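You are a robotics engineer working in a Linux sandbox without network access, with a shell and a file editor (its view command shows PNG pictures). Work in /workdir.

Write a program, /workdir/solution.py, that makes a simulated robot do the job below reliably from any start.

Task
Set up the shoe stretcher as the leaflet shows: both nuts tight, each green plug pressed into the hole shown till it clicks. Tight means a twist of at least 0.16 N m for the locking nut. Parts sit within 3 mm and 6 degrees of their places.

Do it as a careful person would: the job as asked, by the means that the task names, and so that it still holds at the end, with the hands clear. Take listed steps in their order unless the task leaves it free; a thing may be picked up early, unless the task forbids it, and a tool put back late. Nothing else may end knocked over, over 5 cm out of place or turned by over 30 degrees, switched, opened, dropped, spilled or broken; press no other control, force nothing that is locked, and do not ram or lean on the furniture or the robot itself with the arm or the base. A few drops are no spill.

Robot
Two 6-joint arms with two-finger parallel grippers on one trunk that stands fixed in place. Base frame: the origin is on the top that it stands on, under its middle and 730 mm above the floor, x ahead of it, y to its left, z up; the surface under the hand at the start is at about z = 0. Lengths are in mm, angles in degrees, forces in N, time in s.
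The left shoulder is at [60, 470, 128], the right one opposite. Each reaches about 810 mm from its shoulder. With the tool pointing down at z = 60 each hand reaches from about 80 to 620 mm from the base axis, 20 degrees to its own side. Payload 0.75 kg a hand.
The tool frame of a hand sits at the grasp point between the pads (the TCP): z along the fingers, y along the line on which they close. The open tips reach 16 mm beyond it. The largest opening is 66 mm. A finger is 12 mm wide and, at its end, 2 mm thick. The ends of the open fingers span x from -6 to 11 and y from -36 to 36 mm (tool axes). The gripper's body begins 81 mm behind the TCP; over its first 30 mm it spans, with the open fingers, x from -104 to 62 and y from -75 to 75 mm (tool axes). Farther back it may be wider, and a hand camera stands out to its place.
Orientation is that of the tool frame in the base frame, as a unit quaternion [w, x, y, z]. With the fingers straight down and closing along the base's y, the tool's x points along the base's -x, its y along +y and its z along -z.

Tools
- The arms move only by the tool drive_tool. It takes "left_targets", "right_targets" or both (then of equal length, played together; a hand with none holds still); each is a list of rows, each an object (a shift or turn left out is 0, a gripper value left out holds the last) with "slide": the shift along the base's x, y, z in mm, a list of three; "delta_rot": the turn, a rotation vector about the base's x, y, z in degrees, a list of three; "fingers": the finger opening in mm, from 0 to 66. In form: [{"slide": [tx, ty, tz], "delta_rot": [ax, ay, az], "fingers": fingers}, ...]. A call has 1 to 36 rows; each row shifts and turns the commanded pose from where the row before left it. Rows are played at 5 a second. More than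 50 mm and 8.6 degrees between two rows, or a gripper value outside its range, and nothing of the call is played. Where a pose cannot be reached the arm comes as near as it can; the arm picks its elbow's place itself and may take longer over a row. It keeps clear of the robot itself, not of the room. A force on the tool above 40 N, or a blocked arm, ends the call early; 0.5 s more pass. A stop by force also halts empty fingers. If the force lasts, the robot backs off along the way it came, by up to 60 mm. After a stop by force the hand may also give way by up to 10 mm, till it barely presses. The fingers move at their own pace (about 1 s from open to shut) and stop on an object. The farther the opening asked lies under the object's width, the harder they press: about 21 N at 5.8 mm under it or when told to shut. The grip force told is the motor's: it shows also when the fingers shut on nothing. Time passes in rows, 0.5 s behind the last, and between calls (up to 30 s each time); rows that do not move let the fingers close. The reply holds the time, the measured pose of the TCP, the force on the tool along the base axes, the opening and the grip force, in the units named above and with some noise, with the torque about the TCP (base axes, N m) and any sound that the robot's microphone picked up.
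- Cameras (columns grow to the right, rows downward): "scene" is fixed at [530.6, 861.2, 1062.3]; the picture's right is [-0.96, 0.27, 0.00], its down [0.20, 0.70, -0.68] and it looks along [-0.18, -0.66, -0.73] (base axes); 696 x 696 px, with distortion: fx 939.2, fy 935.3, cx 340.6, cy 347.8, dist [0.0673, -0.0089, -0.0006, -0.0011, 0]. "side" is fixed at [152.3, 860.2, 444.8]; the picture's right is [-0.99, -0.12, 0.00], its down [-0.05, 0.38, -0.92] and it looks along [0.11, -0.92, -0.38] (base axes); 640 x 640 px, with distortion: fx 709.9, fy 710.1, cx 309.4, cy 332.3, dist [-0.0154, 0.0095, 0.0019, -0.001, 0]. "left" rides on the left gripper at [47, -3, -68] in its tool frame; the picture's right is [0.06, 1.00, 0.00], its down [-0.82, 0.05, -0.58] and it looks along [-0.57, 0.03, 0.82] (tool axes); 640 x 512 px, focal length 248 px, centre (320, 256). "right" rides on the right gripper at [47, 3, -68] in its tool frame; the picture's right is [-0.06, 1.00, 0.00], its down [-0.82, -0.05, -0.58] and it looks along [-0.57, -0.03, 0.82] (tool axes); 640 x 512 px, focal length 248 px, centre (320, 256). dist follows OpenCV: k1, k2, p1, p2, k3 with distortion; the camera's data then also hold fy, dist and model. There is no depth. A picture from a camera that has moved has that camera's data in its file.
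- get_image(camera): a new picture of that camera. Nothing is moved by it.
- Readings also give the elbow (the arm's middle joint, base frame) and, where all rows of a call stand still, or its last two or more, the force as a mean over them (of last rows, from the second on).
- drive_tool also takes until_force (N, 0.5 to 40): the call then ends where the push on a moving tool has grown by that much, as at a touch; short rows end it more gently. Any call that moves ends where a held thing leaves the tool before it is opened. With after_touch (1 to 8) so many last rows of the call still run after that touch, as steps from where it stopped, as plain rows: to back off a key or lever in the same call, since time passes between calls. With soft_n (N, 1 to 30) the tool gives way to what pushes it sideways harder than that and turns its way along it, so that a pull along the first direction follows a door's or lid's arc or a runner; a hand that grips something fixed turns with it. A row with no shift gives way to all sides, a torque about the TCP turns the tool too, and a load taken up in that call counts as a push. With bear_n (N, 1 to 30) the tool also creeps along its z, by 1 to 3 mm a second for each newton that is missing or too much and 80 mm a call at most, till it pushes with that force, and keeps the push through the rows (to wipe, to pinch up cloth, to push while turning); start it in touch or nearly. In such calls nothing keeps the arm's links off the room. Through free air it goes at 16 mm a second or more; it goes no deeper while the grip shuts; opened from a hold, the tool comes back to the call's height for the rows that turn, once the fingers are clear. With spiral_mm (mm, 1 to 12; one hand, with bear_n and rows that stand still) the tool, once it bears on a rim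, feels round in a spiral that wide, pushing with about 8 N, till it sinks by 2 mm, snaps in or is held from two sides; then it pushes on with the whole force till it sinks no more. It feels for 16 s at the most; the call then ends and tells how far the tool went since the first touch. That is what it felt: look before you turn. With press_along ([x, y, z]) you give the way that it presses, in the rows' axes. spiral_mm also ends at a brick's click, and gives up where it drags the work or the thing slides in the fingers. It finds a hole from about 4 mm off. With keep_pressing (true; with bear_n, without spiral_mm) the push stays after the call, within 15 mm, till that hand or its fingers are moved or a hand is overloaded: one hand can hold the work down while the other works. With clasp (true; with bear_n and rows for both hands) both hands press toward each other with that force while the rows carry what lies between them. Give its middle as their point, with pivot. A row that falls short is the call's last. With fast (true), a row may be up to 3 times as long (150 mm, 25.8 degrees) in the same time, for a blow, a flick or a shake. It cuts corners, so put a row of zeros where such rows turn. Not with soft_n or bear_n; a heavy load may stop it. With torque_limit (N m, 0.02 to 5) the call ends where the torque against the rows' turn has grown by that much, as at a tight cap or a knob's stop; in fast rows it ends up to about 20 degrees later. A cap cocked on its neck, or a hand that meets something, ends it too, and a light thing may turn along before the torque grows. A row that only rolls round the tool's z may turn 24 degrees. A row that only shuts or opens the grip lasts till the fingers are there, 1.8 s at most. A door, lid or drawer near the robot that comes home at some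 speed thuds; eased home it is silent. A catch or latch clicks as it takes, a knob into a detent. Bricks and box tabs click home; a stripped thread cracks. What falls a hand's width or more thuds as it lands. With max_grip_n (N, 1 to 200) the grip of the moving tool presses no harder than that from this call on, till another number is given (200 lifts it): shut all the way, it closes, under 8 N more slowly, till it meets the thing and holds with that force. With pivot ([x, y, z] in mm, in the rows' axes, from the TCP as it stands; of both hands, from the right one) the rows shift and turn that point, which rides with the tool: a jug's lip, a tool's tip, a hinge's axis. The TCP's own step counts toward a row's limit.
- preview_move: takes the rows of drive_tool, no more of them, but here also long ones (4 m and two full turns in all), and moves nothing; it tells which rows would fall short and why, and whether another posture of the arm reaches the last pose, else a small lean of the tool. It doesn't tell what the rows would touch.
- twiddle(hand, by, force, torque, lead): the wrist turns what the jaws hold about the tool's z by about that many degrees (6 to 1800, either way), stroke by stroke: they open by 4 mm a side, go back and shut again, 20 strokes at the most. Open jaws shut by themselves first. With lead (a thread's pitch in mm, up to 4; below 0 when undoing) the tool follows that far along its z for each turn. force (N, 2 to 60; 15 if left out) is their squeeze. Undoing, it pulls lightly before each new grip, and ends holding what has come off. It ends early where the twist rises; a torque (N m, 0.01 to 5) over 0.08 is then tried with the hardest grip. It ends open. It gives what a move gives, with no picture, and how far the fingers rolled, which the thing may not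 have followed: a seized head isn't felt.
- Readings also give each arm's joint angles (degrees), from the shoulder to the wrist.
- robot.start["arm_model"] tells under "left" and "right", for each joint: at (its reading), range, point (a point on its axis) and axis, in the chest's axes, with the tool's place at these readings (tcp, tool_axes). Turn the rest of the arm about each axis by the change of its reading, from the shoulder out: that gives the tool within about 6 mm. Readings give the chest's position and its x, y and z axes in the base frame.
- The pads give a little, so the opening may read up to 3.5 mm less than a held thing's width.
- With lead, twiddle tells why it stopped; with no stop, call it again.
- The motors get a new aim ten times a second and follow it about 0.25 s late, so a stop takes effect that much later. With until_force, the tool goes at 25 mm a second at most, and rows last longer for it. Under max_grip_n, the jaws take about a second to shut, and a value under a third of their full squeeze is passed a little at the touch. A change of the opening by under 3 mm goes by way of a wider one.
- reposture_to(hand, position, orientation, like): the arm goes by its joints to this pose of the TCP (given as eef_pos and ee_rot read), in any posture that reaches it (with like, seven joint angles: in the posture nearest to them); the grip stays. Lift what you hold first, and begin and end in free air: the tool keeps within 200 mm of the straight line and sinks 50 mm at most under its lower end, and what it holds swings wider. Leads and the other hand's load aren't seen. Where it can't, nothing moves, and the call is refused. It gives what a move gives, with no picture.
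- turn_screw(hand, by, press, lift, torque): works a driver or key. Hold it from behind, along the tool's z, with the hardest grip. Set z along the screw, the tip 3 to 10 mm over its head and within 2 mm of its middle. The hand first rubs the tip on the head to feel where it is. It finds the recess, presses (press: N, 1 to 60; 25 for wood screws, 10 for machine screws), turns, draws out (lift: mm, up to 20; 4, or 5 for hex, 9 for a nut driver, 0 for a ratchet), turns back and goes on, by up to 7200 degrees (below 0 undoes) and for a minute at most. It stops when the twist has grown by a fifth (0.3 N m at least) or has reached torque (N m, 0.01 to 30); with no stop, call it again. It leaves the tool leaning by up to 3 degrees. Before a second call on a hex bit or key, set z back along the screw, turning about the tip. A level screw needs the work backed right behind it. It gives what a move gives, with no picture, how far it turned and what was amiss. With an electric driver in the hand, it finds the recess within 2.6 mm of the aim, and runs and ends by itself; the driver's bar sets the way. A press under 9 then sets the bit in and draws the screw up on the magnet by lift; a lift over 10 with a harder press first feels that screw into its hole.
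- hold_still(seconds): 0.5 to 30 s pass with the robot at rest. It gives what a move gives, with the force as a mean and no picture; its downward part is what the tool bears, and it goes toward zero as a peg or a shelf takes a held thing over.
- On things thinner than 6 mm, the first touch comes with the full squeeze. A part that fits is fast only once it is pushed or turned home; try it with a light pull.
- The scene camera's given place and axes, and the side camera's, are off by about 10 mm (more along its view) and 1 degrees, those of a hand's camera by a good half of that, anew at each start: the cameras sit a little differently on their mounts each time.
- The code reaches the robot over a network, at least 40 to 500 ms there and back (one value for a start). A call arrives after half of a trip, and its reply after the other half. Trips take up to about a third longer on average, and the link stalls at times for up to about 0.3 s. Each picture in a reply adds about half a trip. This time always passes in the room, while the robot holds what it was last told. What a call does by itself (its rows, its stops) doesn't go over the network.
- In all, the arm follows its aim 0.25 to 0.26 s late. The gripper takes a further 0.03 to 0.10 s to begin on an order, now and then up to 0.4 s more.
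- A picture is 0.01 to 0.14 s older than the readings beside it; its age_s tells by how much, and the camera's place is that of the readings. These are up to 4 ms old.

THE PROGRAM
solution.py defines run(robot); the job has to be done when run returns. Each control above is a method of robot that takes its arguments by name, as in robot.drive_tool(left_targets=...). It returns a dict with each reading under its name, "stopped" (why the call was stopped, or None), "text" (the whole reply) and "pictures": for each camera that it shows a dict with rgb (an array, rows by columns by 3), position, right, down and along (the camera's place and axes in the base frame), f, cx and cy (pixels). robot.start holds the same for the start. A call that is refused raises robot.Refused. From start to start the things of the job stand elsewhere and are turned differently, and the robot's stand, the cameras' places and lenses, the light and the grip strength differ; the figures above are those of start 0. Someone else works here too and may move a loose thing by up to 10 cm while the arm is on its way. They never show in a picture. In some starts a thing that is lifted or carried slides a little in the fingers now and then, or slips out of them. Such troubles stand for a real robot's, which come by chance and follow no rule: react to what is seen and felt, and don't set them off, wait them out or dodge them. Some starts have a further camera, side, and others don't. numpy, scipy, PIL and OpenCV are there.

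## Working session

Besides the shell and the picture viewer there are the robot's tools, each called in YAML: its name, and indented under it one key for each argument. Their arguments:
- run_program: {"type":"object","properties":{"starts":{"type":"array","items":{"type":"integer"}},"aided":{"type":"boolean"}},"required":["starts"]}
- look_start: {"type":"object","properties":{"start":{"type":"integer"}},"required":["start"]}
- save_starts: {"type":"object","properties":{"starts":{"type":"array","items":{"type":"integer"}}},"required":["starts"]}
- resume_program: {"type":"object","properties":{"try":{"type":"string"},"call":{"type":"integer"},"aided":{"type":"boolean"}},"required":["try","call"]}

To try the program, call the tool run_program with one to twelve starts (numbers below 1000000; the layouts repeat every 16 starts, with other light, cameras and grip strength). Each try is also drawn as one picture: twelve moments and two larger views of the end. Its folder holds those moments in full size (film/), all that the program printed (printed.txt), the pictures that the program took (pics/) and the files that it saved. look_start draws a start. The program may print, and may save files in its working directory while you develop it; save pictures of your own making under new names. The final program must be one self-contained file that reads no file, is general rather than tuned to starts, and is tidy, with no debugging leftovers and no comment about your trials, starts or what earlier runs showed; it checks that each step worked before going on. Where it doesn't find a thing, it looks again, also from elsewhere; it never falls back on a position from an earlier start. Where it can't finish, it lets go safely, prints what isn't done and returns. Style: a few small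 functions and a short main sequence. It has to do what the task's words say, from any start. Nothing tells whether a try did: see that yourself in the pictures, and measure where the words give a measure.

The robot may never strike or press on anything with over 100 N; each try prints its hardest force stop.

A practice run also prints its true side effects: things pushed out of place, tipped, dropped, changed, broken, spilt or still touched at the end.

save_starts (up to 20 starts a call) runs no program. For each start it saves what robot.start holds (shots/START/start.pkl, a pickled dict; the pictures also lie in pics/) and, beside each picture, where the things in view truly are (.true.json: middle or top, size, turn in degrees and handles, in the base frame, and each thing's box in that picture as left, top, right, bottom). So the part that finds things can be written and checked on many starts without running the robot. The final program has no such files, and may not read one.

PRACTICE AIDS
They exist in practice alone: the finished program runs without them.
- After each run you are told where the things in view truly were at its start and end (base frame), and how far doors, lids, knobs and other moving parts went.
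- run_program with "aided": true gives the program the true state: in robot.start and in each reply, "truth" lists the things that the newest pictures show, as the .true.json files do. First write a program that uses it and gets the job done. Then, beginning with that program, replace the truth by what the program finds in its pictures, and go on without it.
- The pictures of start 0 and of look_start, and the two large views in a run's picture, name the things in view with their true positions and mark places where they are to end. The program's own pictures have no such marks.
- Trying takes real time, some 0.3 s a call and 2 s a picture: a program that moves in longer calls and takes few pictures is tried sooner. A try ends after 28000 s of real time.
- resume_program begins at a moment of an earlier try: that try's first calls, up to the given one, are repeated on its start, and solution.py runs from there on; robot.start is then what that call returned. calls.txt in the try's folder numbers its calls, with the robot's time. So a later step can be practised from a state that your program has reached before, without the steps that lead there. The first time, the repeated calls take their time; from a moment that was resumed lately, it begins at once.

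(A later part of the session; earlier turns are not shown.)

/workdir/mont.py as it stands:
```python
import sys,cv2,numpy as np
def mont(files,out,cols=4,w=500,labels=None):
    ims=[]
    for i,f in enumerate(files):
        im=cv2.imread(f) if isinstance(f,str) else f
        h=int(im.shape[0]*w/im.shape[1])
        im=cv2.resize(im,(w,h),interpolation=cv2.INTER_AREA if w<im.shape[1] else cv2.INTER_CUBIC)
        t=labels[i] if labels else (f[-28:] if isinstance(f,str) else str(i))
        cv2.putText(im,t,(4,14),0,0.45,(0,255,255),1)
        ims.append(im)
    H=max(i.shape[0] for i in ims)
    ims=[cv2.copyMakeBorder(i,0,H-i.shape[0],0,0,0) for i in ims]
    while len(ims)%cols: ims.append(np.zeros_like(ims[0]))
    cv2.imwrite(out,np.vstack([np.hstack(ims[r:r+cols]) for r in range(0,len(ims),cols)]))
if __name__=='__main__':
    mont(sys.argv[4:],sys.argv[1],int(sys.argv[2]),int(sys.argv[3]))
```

run_program:
  starts: [512,513,514,515,516,517,518,519,520,521,522,523]

```text
start 512: the program ran to its end; ended at 1548 s after 1118 calls; force stops 0; side effects: none; picture: runs/041_start512/film.png
truly, at the start (base frame, mm): long pale toe block middle [380.0, 133.0, 38.0], turned -90.0 degrees; short pale toe block middle [390.0, 212.0, 38.0], turned -90.0 degrees; pale heel block middle [412.0, 300.0, 32.0], turned -90.0 degrees; long dark toe block middle [139.0, -234.0, 33.0], turned -82.0 degrees; short dark toe block middle [390.0, -322.0, 38.0], turned -90.0 degrees; dark heel block middle [412.0, -410.0, 32.0], turned -90.0 degrees; bunion plug middle [482.0, 210.0, 23.0], turned 95.0 degrees; bunion plug middle [165.0, 186.0, 11.0], turned 116.0 degrees; locking nut middle [180.0, 142.0, 8.0], turned -101.0 degrees; bunion plug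 middle [491.0, -334.0, 23.0], turned 74.0 degrees; bunion plug middle [415.0, -243.0, 23.0], turned 70.0 degrees; locking nut middle [516.0, -414.0, 14.0], turned 66.0 degrees; shoe stretcher bed middle [350.0, -55.0, 53.0], turned -90.0 degrees; cream work board middle [350.0, -55.0, 12.0], turned -90.0 degrees; shoe stretcher leaflet middle [628.0, -26.0, 133.0], turned -92.0 degrees
truly, at the end (base frame, mm): long pale toe block middle [290.0, -10.0, 66.0], turned -90.0 degrees; short pale toe block middle [301.0, 44.0, 66.0], turned -90.0 degrees; pale heel block middle [448.0, 17.0, 60.0], turned -90.0 degrees; long dark toe block middle [291.0, -99.0, 66.0], turned -91.0 degrees; short dark toe block middle [300.0, -155.0, 66.0], turned -90.0 degrees; dark heel block middle [448.0, -127.0, 60.0], turned -90.0 degrees; bunion plug middle [276.0, 42.0, 73.0], turned 107.0 degrees; bunion plug middle [317.0, -8.0, 84.0], turned 175.0 degrees; locking nut middle [445.0, 17.0, 88.0], turned 92.0 degrees; bunion plug middle [317.0, -152.0, 82.0], turned 73.0 degrees; bunion plug middle [275.0, -101.0, 76.0], turned 26.0 degrees; locking nut middle [445.0, -127.0, 88.0], turned 156.0 degrees
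Trying again: the locking nut is not where it was
Trying again: the locking nut has moved
The shoe stretcher is set up.

start 513: the program ran to its end; ended at 1738 s after 1230 calls; force stops 0; side effects: none; picture: runs/041_start513/film.png
truly, at the start (base frame, mm): long pale toe block middle [380.0, 133.0, 38.0], turned -90.0 degrees; short pale toe block middle [390.0, 212.0, 38.0], turned -90.0 degrees; pale heel block middle [412.0, 300.0, 32.0], turned -90.0 degrees; long dark toe block middle [380.0, -243.0, 38.0], turned -90.0 degrees; short dark toe block middle [406.0, -321.0, 38.0], turned 88.0 degrees; dark heel block middle [412.0, -410.0, 32.0], turned -90.0 degrees; bunion plug middle [496.0, 262.0, 23.0], turned -49.0 degrees; bunion plug middle [524.0, 147.0, 12.0], turned -30.0 degrees; locking nut middle [259.0, 131.0, 20.0], turned 84.0 degrees; bunion plug middle [272.0, -235.0, 23.0], turned -123.0 degrees; bunion plug middle [130.0, -284.0, 10.0], turned -90.0 degrees; locking nut middle [279.0, -445.0, 20.0], turned -78.0 degrees; shoe stretcher bed middle [350.0, -55.0, 53.0], turned -90.0 degrees; cream work board middle [350.0, -55.0, 12.0], turned -90.0 degrees; shoe stretcher leaflet middle [630.0, -55.0, 133.0], turned -90.0 degrees
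truly, at the end (base frame, mm): long pale toe block middle [290.0, -9.0, 66.0], turned -90.0 degrees; short pale toe block middle [300.0, 45.0, 66.0], turned -90.0 degrees; pale heel block middle [447.0, 19.0, 60.0], turned -90.0 degrees; long dark toe block middle [290.0, -98.0, 66.0], turned -90.0 degrees; short dark toe block middle [301.0, -153.0, 66.0], turned -90.0 degrees; dark heel block middle [447.0, -125.0, 60.0], turned -89.0 degrees; bunion plug middle [275.0, 43.0, 73.0], turned -46.0 degrees; bunion plug middle [317.0, -7.0, 84.0], turned 109.0 degrees; locking nut middle [445.0, 19.0, 88.0], turned -86.0 degrees; bunion plug middle [275.0, -100.0, 76.0], turned -165.0 degrees; bunion plug middle [318.0, -150.0, 82.0], turned 20.0 degrees; locking nut middle [445.0, -125.0, 88.0], turned -142.0 degrees
Trying again: the plug is not where it was
Trying again: the plug has moved
The shoe stretcher is set up.

start 514: the program ran to its end; ended at 1473 s after 958 calls; force stops 0; side effects: none; picture: runs/041_start514/film.png
truly, at the start (base frame, mm): long pale toe block middle [380.0, 183.0, 38.0], turned -90.0 degrees; short pale toe block middle [390.0, 262.0, 38.0], turned -90.0 degrees; pale heel block middle [412.0, 350.0, 32.0], turned -90.0 degrees; long dark toe block middle [380.0, -193.0, 38.0], turned -90.0 degrees; short dark toe block middle [390.0, -272.0, 38.0], turned -90.0 degrees; dark heel block middle [412.0, -360.0, 32.0], turned -90.0 degrees; bunion plug middle [148.0, 259.0, 11.0], turned 152.0 degrees; bunion plug middle [154.0, 77.0, 11.0], turned 34.0 degrees; locking nut middle [208.0, 224.0, 20.0], turned 4.0 degrees; bunion plug middle [238.0, -347.0, 23.0], turned 122.0 degrees; bunion plug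 middle [293.0, -350.0, 23.0], turned 70.0 degrees; locking nut middle [142.0, -192.0, 8.0], turned -130.0 degrees; shoe stretcher bed middle [350.0, -5.0, 53.0], turned -90.0 degrees; cream work board middle [350.0, -5.0, 12.0], turned -90.0 degrees; shoe stretcher leaflet middle [620.0, 90.0, 133.0], turned -90.0 degrees
truly, at the end (base frame, mm): long pale toe block middle [290.0, 40.0, 66.0], turned -90.0 degrees; short pale toe block middle [300.0, 95.0, 66.0], turned -90.0 degrees; pale heel block middle [447.0, 68.0, 60.0], turned -90.0 degrees; long dark toe block middle [290.0, -48.0, 66.0], turned -90.0 degrees; short dark toe block middle [300.0, -104.0, 66.0], turned -90.0 degrees; dark heel block middle [446.0, -77.0, 60.0], turned -90.0 degrees; bunion plug middle [275.0, 92.0, 73.0], turned -134.0 degrees; bunion plug middle [317.0, 42.0, 84.0], turned 123.0 degrees; locking nut middle [445.0, 68.0, 88.0], turned 102.0 degrees; bunion plug middle [275.0, -51.0, 76.0], turned 59.0 degrees; bunion plug middle [317.0, -101.0, 83.0], turned 69.0 degrees; locking nut middle [445.0, -76.0, 88.0], turned 158.0 degrees
Trying again: the locking nut is not where it was
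The shoe stretcher is set up.

start 515: the program ran to its end; ended at 1752 s after 1179 calls; force stops 0; side effects: none; picture: runs/041_start515/film.png
truly, at the start (base frame, mm): long pale toe block middle [381.0, 134.0, 38.0], turned -90.0 degrees; short pale toe block middle [153.0, 128.0, 33.0], turned -88.0 degrees; pale heel block middle [413.0, 301.0, 32.0], turned -90.0 degrees; long dark toe block middle [424.0, -247.0, 38.0], turned -114.0 degrees; short dark toe block middle [160.0, -310.0, 26.0], turned 176.0 degrees; dark heel block middle [414.0, -406.0, 32.0], turned -90.0 degrees; bunion plug middle [257.0, 155.0, 23.0], turned -118.0 degrees; bunion plug middle [503.0, 290.0, 23.0], turned 88.0 degrees; locking nut middle [311.0, 301.0, 20.0], turned -90.0 degrees; bunion plug middle [459.0, -542.0, 10.0], turned 11.0 degrees; bunion plug middle [376.0, -316.0, 23.0], turned -167.0 degrees; locking nut middle [297.0, -382.0, 20.0], turned -147.0 degrees; shoe stretcher bed middle [351.0, -54.0, 53.0], turned -90.0 degrees; cream work board middle [351.0, -54.0, 12.0], turned -90.0 degrees; shoe stretcher leaflet middle [619.0, -44.0, 133.0], turned -90.0 degrees
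truly, at the end (base frame, mm): long pale toe block middle [291.0, -10.0, 66.0], turned -90.0 degrees; short pale toe block middle [302.0, 45.0, 66.0], turned -90.0 degrees; pale heel block middle [448.0, 18.0, 60.0], turned -90.0 degrees; long dark toe block middle [292.0, -98.0, 66.0], turned -90.0 degrees; short dark toe block middle [302.0, -153.0, 66.0], turned -90.0 degrees; dark heel block middle [448.0, -127.0, 60.0], turned -90.0 degrees; bunion plug middle [318.0, -7.0, 84.0], turned -56.0 degrees; bunion plug middle [277.0, 42.0, 73.0], turned 103.0 degrees; locking nut middle [446.0, 18.0, 88.0], turned 40.0 degrees; bunion plug middle [319.0, -151.0, 82.0], turned -111.0 degrees; bunion plug middle [277.0, -101.0, 76.0], turned 164.0 degrees; locking nut middle [446.0, -126.0, 88.0], turned 155.0 degrees
Trying again: stopped in row 12 (left hand): the held thing left the tool; the commanded pose is now the measured one
Trying again: stopped in row 8 (left hand): the held thing left the tool; the commanded pose is now the measured one
Trying again: the short pale toe block cannot be gripped
The shoe stretcher is set up.

start 516: the program ran to its end; ended at 1463 s after 1040 calls; force stops 0; side effects: none; picture: runs/041_start516/film.png
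truly, at the start (base frame, mm): long pale toe block middle [380.0, 83.0, 38.0], turned -90.0 degrees; short pale toe block middle [390.0, 162.0, 38.0], turned -90.0 degrees; pale heel block middle [412.0, 250.0, 32.0], turned -90.0 degrees; long dark toe block middle [445.0, -282.0, 38.0], turned -86.0 degrees; short dark toe block middle [141.0, -245.0, 26.0], turned -154.0 degrees; dark heel block middle [412.0, -460.0, 32.0], turned -90.0 degrees; bunion plug middle [204.0, 145.0, 23.0], turned -4.0 degrees; bunion plug middle [144.0, 15.0, 11.0], turned -150.0 degrees; locking nut middle [248.0, 88.0, 20.0], turned 142.0 degrees; bunion plug middle [329.0, -383.0, 23.0], turned -169.0 degrees; bunion plug middle [280.0, -318.0, 23.0], turned 3.0 degrees; locking nut middle [271.0, -452.0, 20.0], turned 28.0 degrees; shoe stretcher bed middle [350.0, -105.0, 53.0], turned -90.0 degrees; cream work board middle [350.0, -105.0, 12.0], turned -90.0 degrees; shoe stretcher leaflet middle [636.0, -76.0, 133.0], turned -90.0 degrees
truly, at the end (base frame, mm): long pale toe block middle [290.0, -60.0, 66.0], turned -90.0 degrees; short pale toe block middle [300.0, -4.0, 66.0], turned -90.0 degrees; pale heel block middle [447.0, -32.0, 60.0], turned -87.0 degrees; long dark toe block middle [290.0, -148.0, 66.0], turned -90.0 degrees; short dark toe block middle [300.0, -203.0, 66.0], turned -90.0 degrees; dark heel block middle [447.0, -176.0, 60.0], turned -90.0 degrees; bunion plug middle [275.0, -6.0, 73.0], turned -4.0 degrees; bunion plug middle [317.0, -57.0, 84.0], turned -164.0 degrees; locking nut middle [445.0, -32.0, 88.0], turned 106.0 degrees; bunion plug middle [317.0, -201.0, 82.0], turned -171.0 degrees; bunion plug middle [275.0, -151.0, 76.0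], turned -42.0 degrees; locking nut middle [445.0, -176.0, 88.0], turned 39.0 degrees; shoe stretcher bed middle [350.0, -104.0, 53.0], turned -90.0 degrees
Trying again: stopped in row 21 (right hand): the held thing left the tool; the commanded pose is now the measured one
The shoe stretcher is set up.

start 517: the program ran to its end; ended at 1882 s after 1229 calls; force stops 0; side effects: none; picture: runs/041_start517/film.png
truly, at the start (base frame, mm): long pale toe block middle [380.0, 133.0, 38.0], turned -90.0 degrees; short pale toe block middle [390.0, 212.0, 38.0], turned -90.0 degrees; pale heel block middle [412.0, 300.0, 32.0], turned -90.0 degrees; long dark toe block middle [380.0, -243.0, 38.0], turned -90.0 degrees; short dark toe block middle [390.0, -322.0, 38.0], turned -90.0 degrees; dark heel block middle [412.0, -410.0, 32.0], turned -90.0 degrees; bunion plug middle [156.0, 190.0, 11.0], turned -156.0 degrees; bunion plug middle [474.0, 348.0, 27.0], turned 129.0 degrees; locking nut middle [226.0, 136.0, 20.0], turned -28.0 degrees; bunion plug middle [429.0, -527.0, 11.0], turned -52.0 degrees; bunion plug middle [152.0, -214.0, 11.0], turned 166.0 degrees; locking nut middle [184.0, -335.0, 12.0], turned -142.0 degrees; shoe stretcher bed middle [350.0, -55.0, 53.0], turned -90.0 degrees; cream work board middle [350.0, -55.0, 12.0], turned -90.0 degrees; shoe stretcher leaflet middle [634.0, -46.0, 133.0], turned -92.0 degrees
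truly, at the end (base frame, mm): long pale toe block middle [290.0, -10.0, 66.0], turned -90.0 degrees; short pale toe block middle [300.0, 45.0, 66.0], turned -90.0 degrees; pale heel block middle [447.0, 18.0, 60.0], turned -90.0 degrees; long dark toe block middle [290.0, -98.0, 66.0], turned -90.0 degrees; short dark toe block middle [300.0, -154.0, 66.0], turned -90.0 degrees; dark heel block middle [447.0, -126.0, 60.0], turned -90.0 degrees; bunion plug middle [275.0, 42.0, 73.0], turned -94.0 degrees; bunion plug middle [317.0, -7.0, 84.0], turned -27.0 degrees; locking nut middle [445.0, 17.0, 88.0], turned 160.0 degrees; bunion plug middle [317.0, -151.0, 82.0], turned -170.0 degrees; bunion plug middle [275.0, -101.0, 76.0], turned 136.0 degrees; locking nut middle [445.0, -127.0, 88.0], turned 157.0 degrees
Trying again: the pale heel block is not where it was
Trying again: the plug is not where it was
The shoe stretcher is set up.

start 518: the program ran to its end; ended at 1589 s after 1027 calls; force stops 0; side effects: none; picture: runs/041_start518/film.png
truly, at the start (base frame, mm): long pale toe block middle [380.0, 183.0, 38.0], turned -90.0 degrees; short pale toe block middle [390.0, 262.0, 38.0], turned -90.0 degrees; pale heel block middle [412.0, 350.0, 32.0], turned -90.0 degrees; long dark toe block middle [380.0, -193.0, 38.0], turned -90.0 degrees; short dark toe block middle [455.0, -277.0, 38.0], turned 97.0 degrees; dark heel block middle [412.0, -360.0, 32.0], turned -90.0 degrees; bunion plug middle [178.0, 32.0, 11.0], turned 83.0 degrees; bunion plug middle [164.0, 239.0, 11.0], turned 101.0 degrees; locking nut middle [163.0, 191.0, 8.0], turned 140.0 degrees; bunion plug middle [446.0, -442.0, 11.0], turned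 -114.0 degrees; bunion plug middle [240.0, -246.0, 26.0], turned 170.0 degrees; locking nut middle [488.0, -382.0, 20.0], turned -71.0 degrees; shoe stretcher bed middle [350.0, -5.0, 53.0], turned -90.0 degrees; cream work board middle [350.0, -5.0, 12.0], turned -90.0 degrees; shoe stretcher leaflet middle [633.0, -2.0, 133.0], turned -91.0 degrees
truly, at the end (base frame, mm): long pale toe block middle [290.0, 39.0, 66.0], turned -91.0 degrees; short pale toe block middle [300.0, 94.0, 66.0], turned -90.0 degrees; pale heel block middle [447.0, 66.0, 60.0], turned -90.0 degrees; long dark toe block middle [290.0, -49.0, 66.0], turned -91.0 degrees; short dark toe block middle [300.0, -105.0, 66.0], turned -90.0 degrees; dark heel block middle [446.0, -78.0, 60.0], turned -90.0 degrees; bunion plug middle [317.0, 41.0, 84.0], turned 100.0 degrees; bunion plug middle [275.0, 91.0, 73.0], turned 115.0 degrees; locking nut middle [445.0, 66.0, 88.0], turned -80.0 degrees; bunion plug middle [317.0, -102.0, 82.0], turned -174.0 degrees; bunion plug middle [275.0, -52.0, 76.0], turned 34.0 degrees; locking nut middle [444.0, -78.0, 88.0], turned 171.0 degrees
The shoe stretcher is set up.

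start 519: the program ran to its end; ended at 1275 s after 947 calls; force stops 0; side effects: none; picture: runs/041_start519/film.png
truly, at the start (base frame, mm): long pale toe block middle [380.0, 133.0, 38.0], turned -90.0 degrees; short pale toe block middle [490.0, 209.0, 38.0], turned -112.0 degrees; pale heel block middle [412.0, 300.0, 32.0], turned -90.0 degrees; long dark toe block middle [380.0, -243.0, 38.0], turned -90.0 degrees; short dark toe block middle [390.0, -322.0, 38.0], turned -90.0 degrees; dark heel block middle [412.0, -410.0, 32.0], turned -90.0 degrees; bunion plug middle [152.0, 143.0, 11.0], turned -172.0 degrees; bunion plug middle [157.0, 91.0, 11.0], turned 8.0 degrees; locking nut middle [183.0, 187.0, 10.0], turned 100.0 degrees; bunion plug middle [159.0, -146.0, 11.0], turned 52.0 degrees; bunion plug middle [152.0, -230.0, 11.0], turned -59.0 degrees; locking nut middle [149.0, -345.0, 8.0], turned 155.0 degrees; shoe stretcher bed middle [350.0, -55.0, 53.0], turned -90.0 degrees; cream work board middle [350.0, -55.0, 12.0], turned -90.0 degrees; shoe stretcher leaflet middle [630.0, -55.0, 133.0], turned -90.0 degrees
truly, at the end (base frame, mm): long pale toe block middle [291.0, -10.0, 66.0], turned -90.0 degrees; short pale toe block middle [301.0, 45.0, 66.0], turned -90.0 degrees; pale heel block middle [448.0, 17.0, 60.0], turned -90.0 degrees; long dark toe block middle [291.0, -99.0, 66.0], turned -91.0 degrees; short dark toe block middle [301.0, -154.0, 66.0], turned -90.0 degrees; dark heel block middle [447.0, -126.0, 60.0], turned -90.0 degrees; bunion plug middle [276.0, 42.0, 73.0], turned -115.0 degrees; bunion plug middle [318.0, -8.0, 84.0], turned -23.0 degrees; locking nut middle [445.0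, 17.0, 88.0], turned -141.0 degrees; bunion plug middle [276.0, -101.0, 76.0], turned -52.0 degrees; bunion plug middle [318.0, -151.0, 82.0], turned -89.0 degrees; locking nut middle [445.0, -127.0, 88.0], turned 35.0 degrees
The shoe stretcher is set up.

start 520: the program ran to its end; ended at 1478 s after 1020 calls; force stops 0; side effects: none; picture: runs/041_start520/film.png
truly, at the start (base frame, mm): long pale toe block middle [380.0, 133.0, 38.0], turned -90.0 degrees; short pale toe block middle [146.0, 40.0, 26.0], turned -9.0 degrees; pale heel block middle [412.0, 300.0, 32.0], turned -90.0 degrees; long dark toe block middle [380.0, -243.0, 38.0], turned -90.0 degrees; short dark toe block middle [390.0, -322.0, 38.0], turned -90.0 degrees; dark heel block middle [412.0, -410.0, 32.0], turned -90.0 degrees; bunion plug middle [155.0, -47.0, 11.0], turned 82.0 degrees; bunion plug middle [494.0, 318.0, 23.0], turned 136.0 degrees; locking nut middle [481.0, 245.0, 20.0], turned -44.0 degrees; bunion plug middle [161.0, -172.0, 11.0], turned -145.0 degrees; bunion plug middle [293.0, -501.0, 11.0], turned -76.0 degrees; locking nut middle [234.0, -246.0, 20.0], turned -52.0 degrees; shoe stretcher bed middle [350.0, -55.0, 53.0], turned -90.0 degrees; cream work board middle [350.0, -55.0, 12.0], turned -90.0 degrees; shoe stretcher leaflet middle [638.0, -28.0, 133.0], turned -91.0 degrees
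truly, at the end (base frame, mm): long pale toe block middle [291.0, -12.0, 66.0], turned -90.0 degrees; short pale toe block middle [301.0, 44.0, 66.0], turned -90.0 degrees; pale heel block middle [448.0, 17.0, 60.0], turned -93.0 degrees; long dark toe block middle [291.0, -99.0, 66.0], turned -90.0 degrees; short dark toe block middle [301.0, -155.0, 66.0], turned -90.0 degrees; dark heel block middle [448.0, -127.0, 60.0], turned -90.0 degrees; bunion plug middle [318.0, -9.0, 84.0], turned 39.0 degrees; bunion plug middle [276.0, 41.0, 73.0], turned 121.0 degrees; locking nut middle [445.0, 17.0, 88.0], turned 160.0 degrees; bunion plug middle [276.0, -102.0, 76.0], turned 141.0 degrees; bunion plug middle [318.0, -152.0, 82.0], turned -134.0 degrees; locking nut middle [445.0, -127.0, 88.0], turned -84.0 degrees
Trying again: the pale heel block is not where it was
Trying again: stopped in row 11 (left hand): the held thing left the tool; the commanded pose is now the measured one
The shoe stretcher is set up.

start 521: the program ran to its end; ended at 1528 s after 1022 calls; force stops 0; side effects: none; picture: runs/041_start521/film.png
truly, at the start (base frame, mm): long pale toe block middle [399.0, 194.0, 38.0], turned 94.0 degrees; short pale toe block middle [390.0, 262.0, 38.0], turned -90.0 degrees; pale heel block middle [412.0, 350.0, 32.0], turned -90.0 degrees; long dark toe block middle [380.0, -193.0, 38.0], turned -90.0 degrees; short dark toe block middle [390.0, -272.0, 38.0], turned -90.0 degrees; dark heel block middle [412.0, -360.0, 32.0], turned -90.0 degrees; bunion plug middle [164.0, 231.0, 11.0], turned 177.0 degrees; bunion plug middle [471.0, 367.0, 23.0], turned 142.0 degrees; locking nut middle [310.0, 350.0, 20.0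], turned -90.0 degrees; bunion plug middle [174.0, -52.0, 11.0], turned 172.0 degrees; bunion plug middle [295.0, -505.0, 10.0], turned 28.0 degrees; locking nut middle [258.0, -382.0, 20.0], turned 17.0 degrees; shoe stretcher bed middle [350.0, -5.0, 53.0], turned -90.0 degrees; cream work board middle [350.0, -5.0, 12.0], turned -90.0 degrees; shoe stretcher leaflet middle [617.0, -25.0, 133.0], turned -90.0 degrees
truly, at the end (base frame, mm): long pale toe block middle [291.0, 39.0, 66.0], turned -90.0 degrees; short pale toe block middle [301.0, 95.0, 66.0], turned -91.0 degrees; pale heel block middle [448.0, 67.0, 60.0], turned -90.0 degrees; long dark toe block middle [290.0, -49.0, 66.0], turned -90.0 degrees; short dark toe block middle [301.0, -104.0, 66.0], turned -90.0 degrees; dark heel block middle [447.0, -77.0, 60.0], turned -90.0 degrees; bunion plug middle [318.0, 42.0, 84.0], turned -109.0 degrees; bunion plug middle [276.0, 93.0, 73.0], turned 127.0 degrees; locking nut middle [445.0, 67.0, 88.0], turned 98.0 degrees; bunion plug middle [275.0, -51.0, 76.0], turned -171.0 degrees; bunion plug middle [318.0, -101.0, 83.0], turned 95.0 degrees; locking nut middle [445.0, -77.0, 88.0], turned 95.0 degrees
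The shoe stretcher is set up.

start 522: the program ran to its end; ended at 1771 s after 1046 calls; force stops 0; side effects: none; picture: runs/041_start522/film.png
truly, at the start (base frame, mm): long pale toe block middle [380.0, 133.0, 38.0], turned -90.0 degrees; short pale toe block middle [390.0, 212.0, 38.0], turned -90.0 degrees; pale heel block middle [412.0, 300.0, 32.0], turned -90.0 degrees; long dark toe block middle [244.0, -235.0, 38.0], turned 83.0 degrees; short dark toe block middle [390.0, -322.0, 38.0], turned -90.0 degrees; dark heel block middle [412.0, -410.0, 32.0], turned -90.0 degrees; bunion plug middle [153.0, 189.0, 11.0], turned -23.0 degrees; bunion plug middle [163.0, -39.0, 11.0], turned 92.0 degrees; locking nut middle [310.0, 300.0, 20.0], turned -90.0 degrees; bunion plug middle [169.0, -75.0, 11.0], turned -158.0 degrees; bunion plug middle [279.0, -418.0, 23.0], turned -115.0 degrees; locking nut middle [489.0, -269.0, 20.0], turned 56.0 degrees; shoe stretcher bed middle [350.0, -55.0, 53.0], turned -90.0 degrees; cream work board middle [350.0, -55.0, 12.0], turned -90.0 degrees; shoe stretcher leaflet middle [630.0, -55.0, 133.0], turned -90.0 degrees
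truly, at the end (base frame, mm): long pale toe block middle [290.0, -9.0, 66.0], turned -90.0 degrees; short pale toe block middle [301.0, 45.0, 66.0], turned -90.0 degrees; pale heel block middle [447.0, 18.0, 60.0], turned -89.0 degrees; long dark toe block middle [291.0, -98.0, 66.0], turned -90.0 degrees; short dark toe block middle [301.0, -153.0, 66.0], turned -90.0 degrees; dark heel block middle [448.0, -125.0, 60.0], turned -90.0 degrees; bunion plug middle [276.0, 42.0, 73.0], turned 37.0 degrees; bunion plug middle [317.0, -6.0, 84.0], turned 47.0 degrees; locking nut middle [445.0, 18.0, 88.0], turned 44.0 degrees; bunion plug middle [276.0, -100.0, 76.0], turned 143.0 degrees; bunion plug middle [318.0, -150.0, 82.0], turned -115.0 degrees; locking nut middle [446.0, -126.0, 88.0], turned 96.0 degrees
The shoe stretcher is set up.

start 523: the program ran to its end; ended at 1240 s after 823 calls; force stops 0; side effects: none; picture: runs/041_start523/film.png
truly, at the start (base frame, mm): long pale toe block middle [380.0, 133.0, 38.0], turned -90.0 degrees; short pale toe block middle [154.0, -74.0, 26.0], turned -16.0 degrees; pale heel block middle [412.0, 300.0, 32.0], turned -90.0 degrees; long dark toe block middle [380.0, -243.0, 38.0], turned -90.0 degrees; short dark toe block middle [390.0, -322.0, 38.0], turned -90.0 degrees; dark heel block middle [412.0, -410.0, 32.0], turned -90.0 degrees; bunion plug middle [148.0, 116.0, 11.0], turned -89.0 degrees; bunion plug middle [258.0, 149.0, 23.0], turned 119.0 degrees; locking nut middle [155.0, 47.0, 8.0], turned -3.0 degrees; bunion plug middle [243.0, -423.0, 23.0], turned 21.0 degrees; bunion plug middle [129.0, -289.0, 9.0], turned -128.0 degrees; locking nut middle [333.0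, -376.0, 20.0], turned 92.0 degrees; shoe stretcher bed middle [350.0, -55.0, 53.0], turned -90.0 degrees; cream work board middle [350.0, -55.0, 12.0], turned -90.0 degrees; shoe stretcher leaflet middle [638.0, -47.0, 133.0], turned -91.0 degrees
truly, at the end (base frame, mm): long pale toe block middle [290.0, -11.0, 66.0], turned -90.0 degrees; short pale toe block middle [301.0, 44.0, 66.0], turned -90.0 degrees; pale heel block middle [447.0, 16.0, 60.0], turned -90.0 degrees; long dark toe block middle [293.0, -43.0, 47.0], turned 17.0 degrees; short dark toe block middle [390.0, -322.0, 38.0], turned -90.0 degrees; dark heel block middle [447.0, -127.0, 60.0], turned -89.0 degrees; bunion plug middle [148.0, 116.0, 11.0], turned -89.0 degrees; bunion plug middle [258.0, 149.0, 23.0], turned 119.0 degrees; locking nut middle [445.0, 17.0, 88.0], turned 131.0 degrees; bunion plug middle [243.0, -423.0, 23.0], turned 21.0 degrees; bunion plug middle [129.0, -289.0, 9.0], turned -128.0 degrees; locking nut middle [445.0, -127.0, 88.0], turned 99.0 degrees
Trying again: the long dark toe block slipped out
Trying again: the long dark toe block cannot be gripped
Trying again: the long dark toe block cannot be gripped
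Trying again: the long dark toe block cannot be gripped
Trying again: the long dark toe block cannot be gripped
Trying again: the long dark toe block cannot be gripped
Trying again: the long dark toe block cannot be gripped
Trying again: the long dark toe block cannot be gripped
Trying again: the long dark toe block cannot be gripped
Trying again: the long dark toe block cannot be gripped
Trying again: the long dark toe block cannot be gripped
Trying again: the long dark toe block cannot be gripped
Giving up: the long dark toe block cannot be fitted
Not done: long dark toe block, short dark toe block, plug, plug, plug, plug
```

```bash
cd /workdir && cmp solution.py tmp/final_v2.py && ls runs/041_start523 runs/041_start523/film && ls runs/041_start523/pics | tail -50 | tr '\n' ' '
```

```text
runs/041_start523:
calls.txt
film
film.png
pics
printed.txt
solution.py

runs/041_start523/film:
00_0s.png
01_46s.png
02_85s.png
03_137s.png
04_196s.png
05_290s.png
06_447s.png
07_615s.png
08_803s.png
09_942s.png
10_1105s.png
11_1240s.png
815_left.json 815_left.png 818_left.json 818_left.png 820_left.json 820_left.png 822_left.json 822_left.png 824_left.json 824_left.png 826_left.json 826_left.png 828_left.json 828_left.png 833_right.json 833_right.png 836_right.json 836_right.png 838_right.json 838_right.png 840_right.json 840_right.png 842_right.json 842_right.png 845_right.json 845_right.png 848_right.json 848_right.png 850_right.json 850_right.png 852_right.json 852_right.png 854_right.json 854_right.png 856_right.json 856_right.png 858_right.json 858_right.png 862_right.json 862_right.png 865_right.json 865_right.png 867_right.json 867_right.png 870_right.json 870_right.png 872_right.json 872_right.png 876_right.json 876_right.png 
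```

View /workdir/runs/041_start523/film.png

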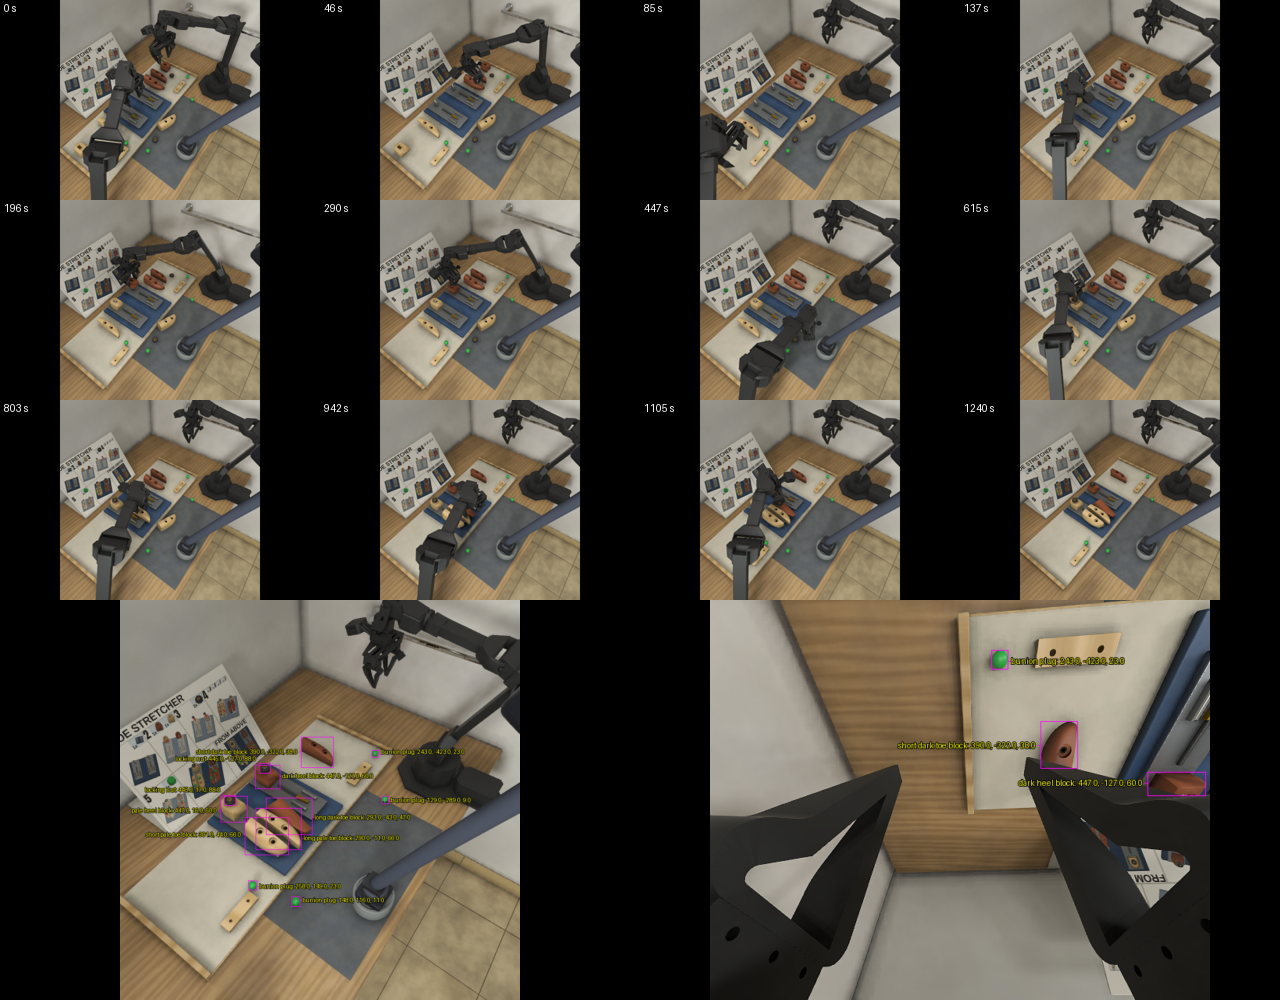

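```bash
cd /workdir && grep -n "get_image" runs/041_start523/calls.txt | awk -F: '{print $2}' | tail -100 | cut -c1-60 | tr '\n' ';' | cut -c1-3000; echo; ls runs/041_start523/pics/*.png | sed 's/.*\///' | sort -n | tail -100 | tr '\n' ' '; python3 mont.py tmp/a.png 3 640 runs/041_start523/pics/{870,872,876,865,862,858}_right.png
```

```text
377 529.2 s get_image;381 531.9 s get_image;406 551.8 s get_image;409 553.8 s get_image;434 575.2 s get_image;437 587.5 s get_image;439 594.0 s get_image;443 597.7 s get_image;449 608.3 s get_image;454 615.3 s get_image;459 622.5 s get_image;464 629.7 s get_image;470 641.4 s get_image;475 653.1 s get_image;480 665.1 s get_image;485 677.0 s get_image;491 692.2 s get_image;497 707.4 s get_image;502 716.7 s get_image;571 785.4 s get_image;573 789.3 s get_image;575 790.9 s get_image;584 802.4 s get_image;586 803.6 s get_image;596 813.3 s get_image;600 820.9 s get_image;604 824.4 s get_image;615 838.8 s get_image;617 840.2 s get_image;636 857.1 s get_image;640 868.3 s get_image;643 870.9 s get_image;657 888.3 s get_image;659 894.5 s get_image;662 906.3 s get_image;664 911.0 s get_image;666 912.4 s get_image;668 917.0 s get_image;670 918.4 s get_image;672 923.0 s get_image;675 925.8 s get_image;677 930.5 s get_image;679 931.9 s get_image;681 936.5 s get_image;683 937.8 s get_image;685 942.5 s get_image;690 954.4 s get_image;692 959.7 s get_image;694 961.1 s get_image;696 966.3 s get_image;698 967.7 s get_image;700 972.9 s get_image;704 981.7 s get_image;706 986.3 s get_image;708 987.7 s get_image;710 992.3 s get_image;712 997.4 s get_image;714 1002.0 s get_image;718 1009.6 s get_image;720 1015.5 s get_image;722 1016.8 s get_image;724 1022.6 s get_image;726 1024.0 s get_image;728 1029.9 s get_image;732 1038.6 s get_image;735 1048.8 s get_image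;737 1050.4 s get_image;740 1060.1 s get_image;742 1061.5 s get_image;745 1071.1 s get_image;750 1086.0 s get_image;752 1091.2 s get_image;754 1093.4 s get_image;756 1098.7 s get_image;758 1100.0 s get_image;760 1105.3 s get_image;763 1108.9 s get_image;765 1114.1 s get_image;767 1115.5 s get_image;769 1120.8 s get_image;771 1124.0 s get_image;773 1128.0 s get_image;778 1141.4 s get_image;781 1150.3 s get_image;783 1152.8 s get_image;785 1160.5 s get_image;787 1161.9 s get_image;789 1169.5 s get_image;792 1174.7 s get_image;794 1180.6 s get_image;796 1181.9 s get_image;798 1187.8 s get_image;800 1189.1 s get_image;802 1195.0 s get_image;806 1202.5 s get_image;809 1211.3 s get_image;811 1212.7 s get_image;814 1221.5 s get_image;816 1222.8 s get_image;819 1231.6 s get_image;

418_left.png 422_left.png 448_left.png 451_left.png 476_left.png 480_left.png 482_left.png 486_left.png 492_left.png 498_left.png 503_left.png 508_left.png 514_left.png 520_left.png 525_left.png 530_left.png 537_left.png 543_left.png 548_left.png 619_left.png 621_left.png 623_left.png 632_left.png 635_left.png 645_left.png 649_left.png 653_left.png 664_left.png 666_left.png 686_left.png 690_right.png 693_right.png 707_right.png 710_right.png 713_left.png 715_left.png 717_left.png 719_left.png 721_left.png 723_left.png 726_left.png 728_left.png 730_left.png 732_left.png 734_left.png 737_left.png 742_right.png 744_right.png 746_right.png 748_right.png 750_right.png 752_right.png 756_right.png 758_right.png 760_right.png 763_right.png 765_right.png 767_right.png 771_right.png 773_right.png 775_right.png 777_right.png 779_right.png 781_right.png 785_right.png 789_right.png 791_right.png 794_right.png 796_right.png 799_right.png 804_left.png 806_left.png 808_left.png 810_left.png 812_left.png 815_left.png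 818_left.png 820_left.png 822_left.png 824_left.png 826_left.png 828_left.png 833_right.png 836_right.png 838_right.png 840_right.png 842_right.png 845_right.png 848_right.png 850_right.png 852_right.png 854_right.png 856_right.png 858_right.png 862_right.png 865_right.png 867_right.png 870_right.png 872_right.png 876_right.png 
```

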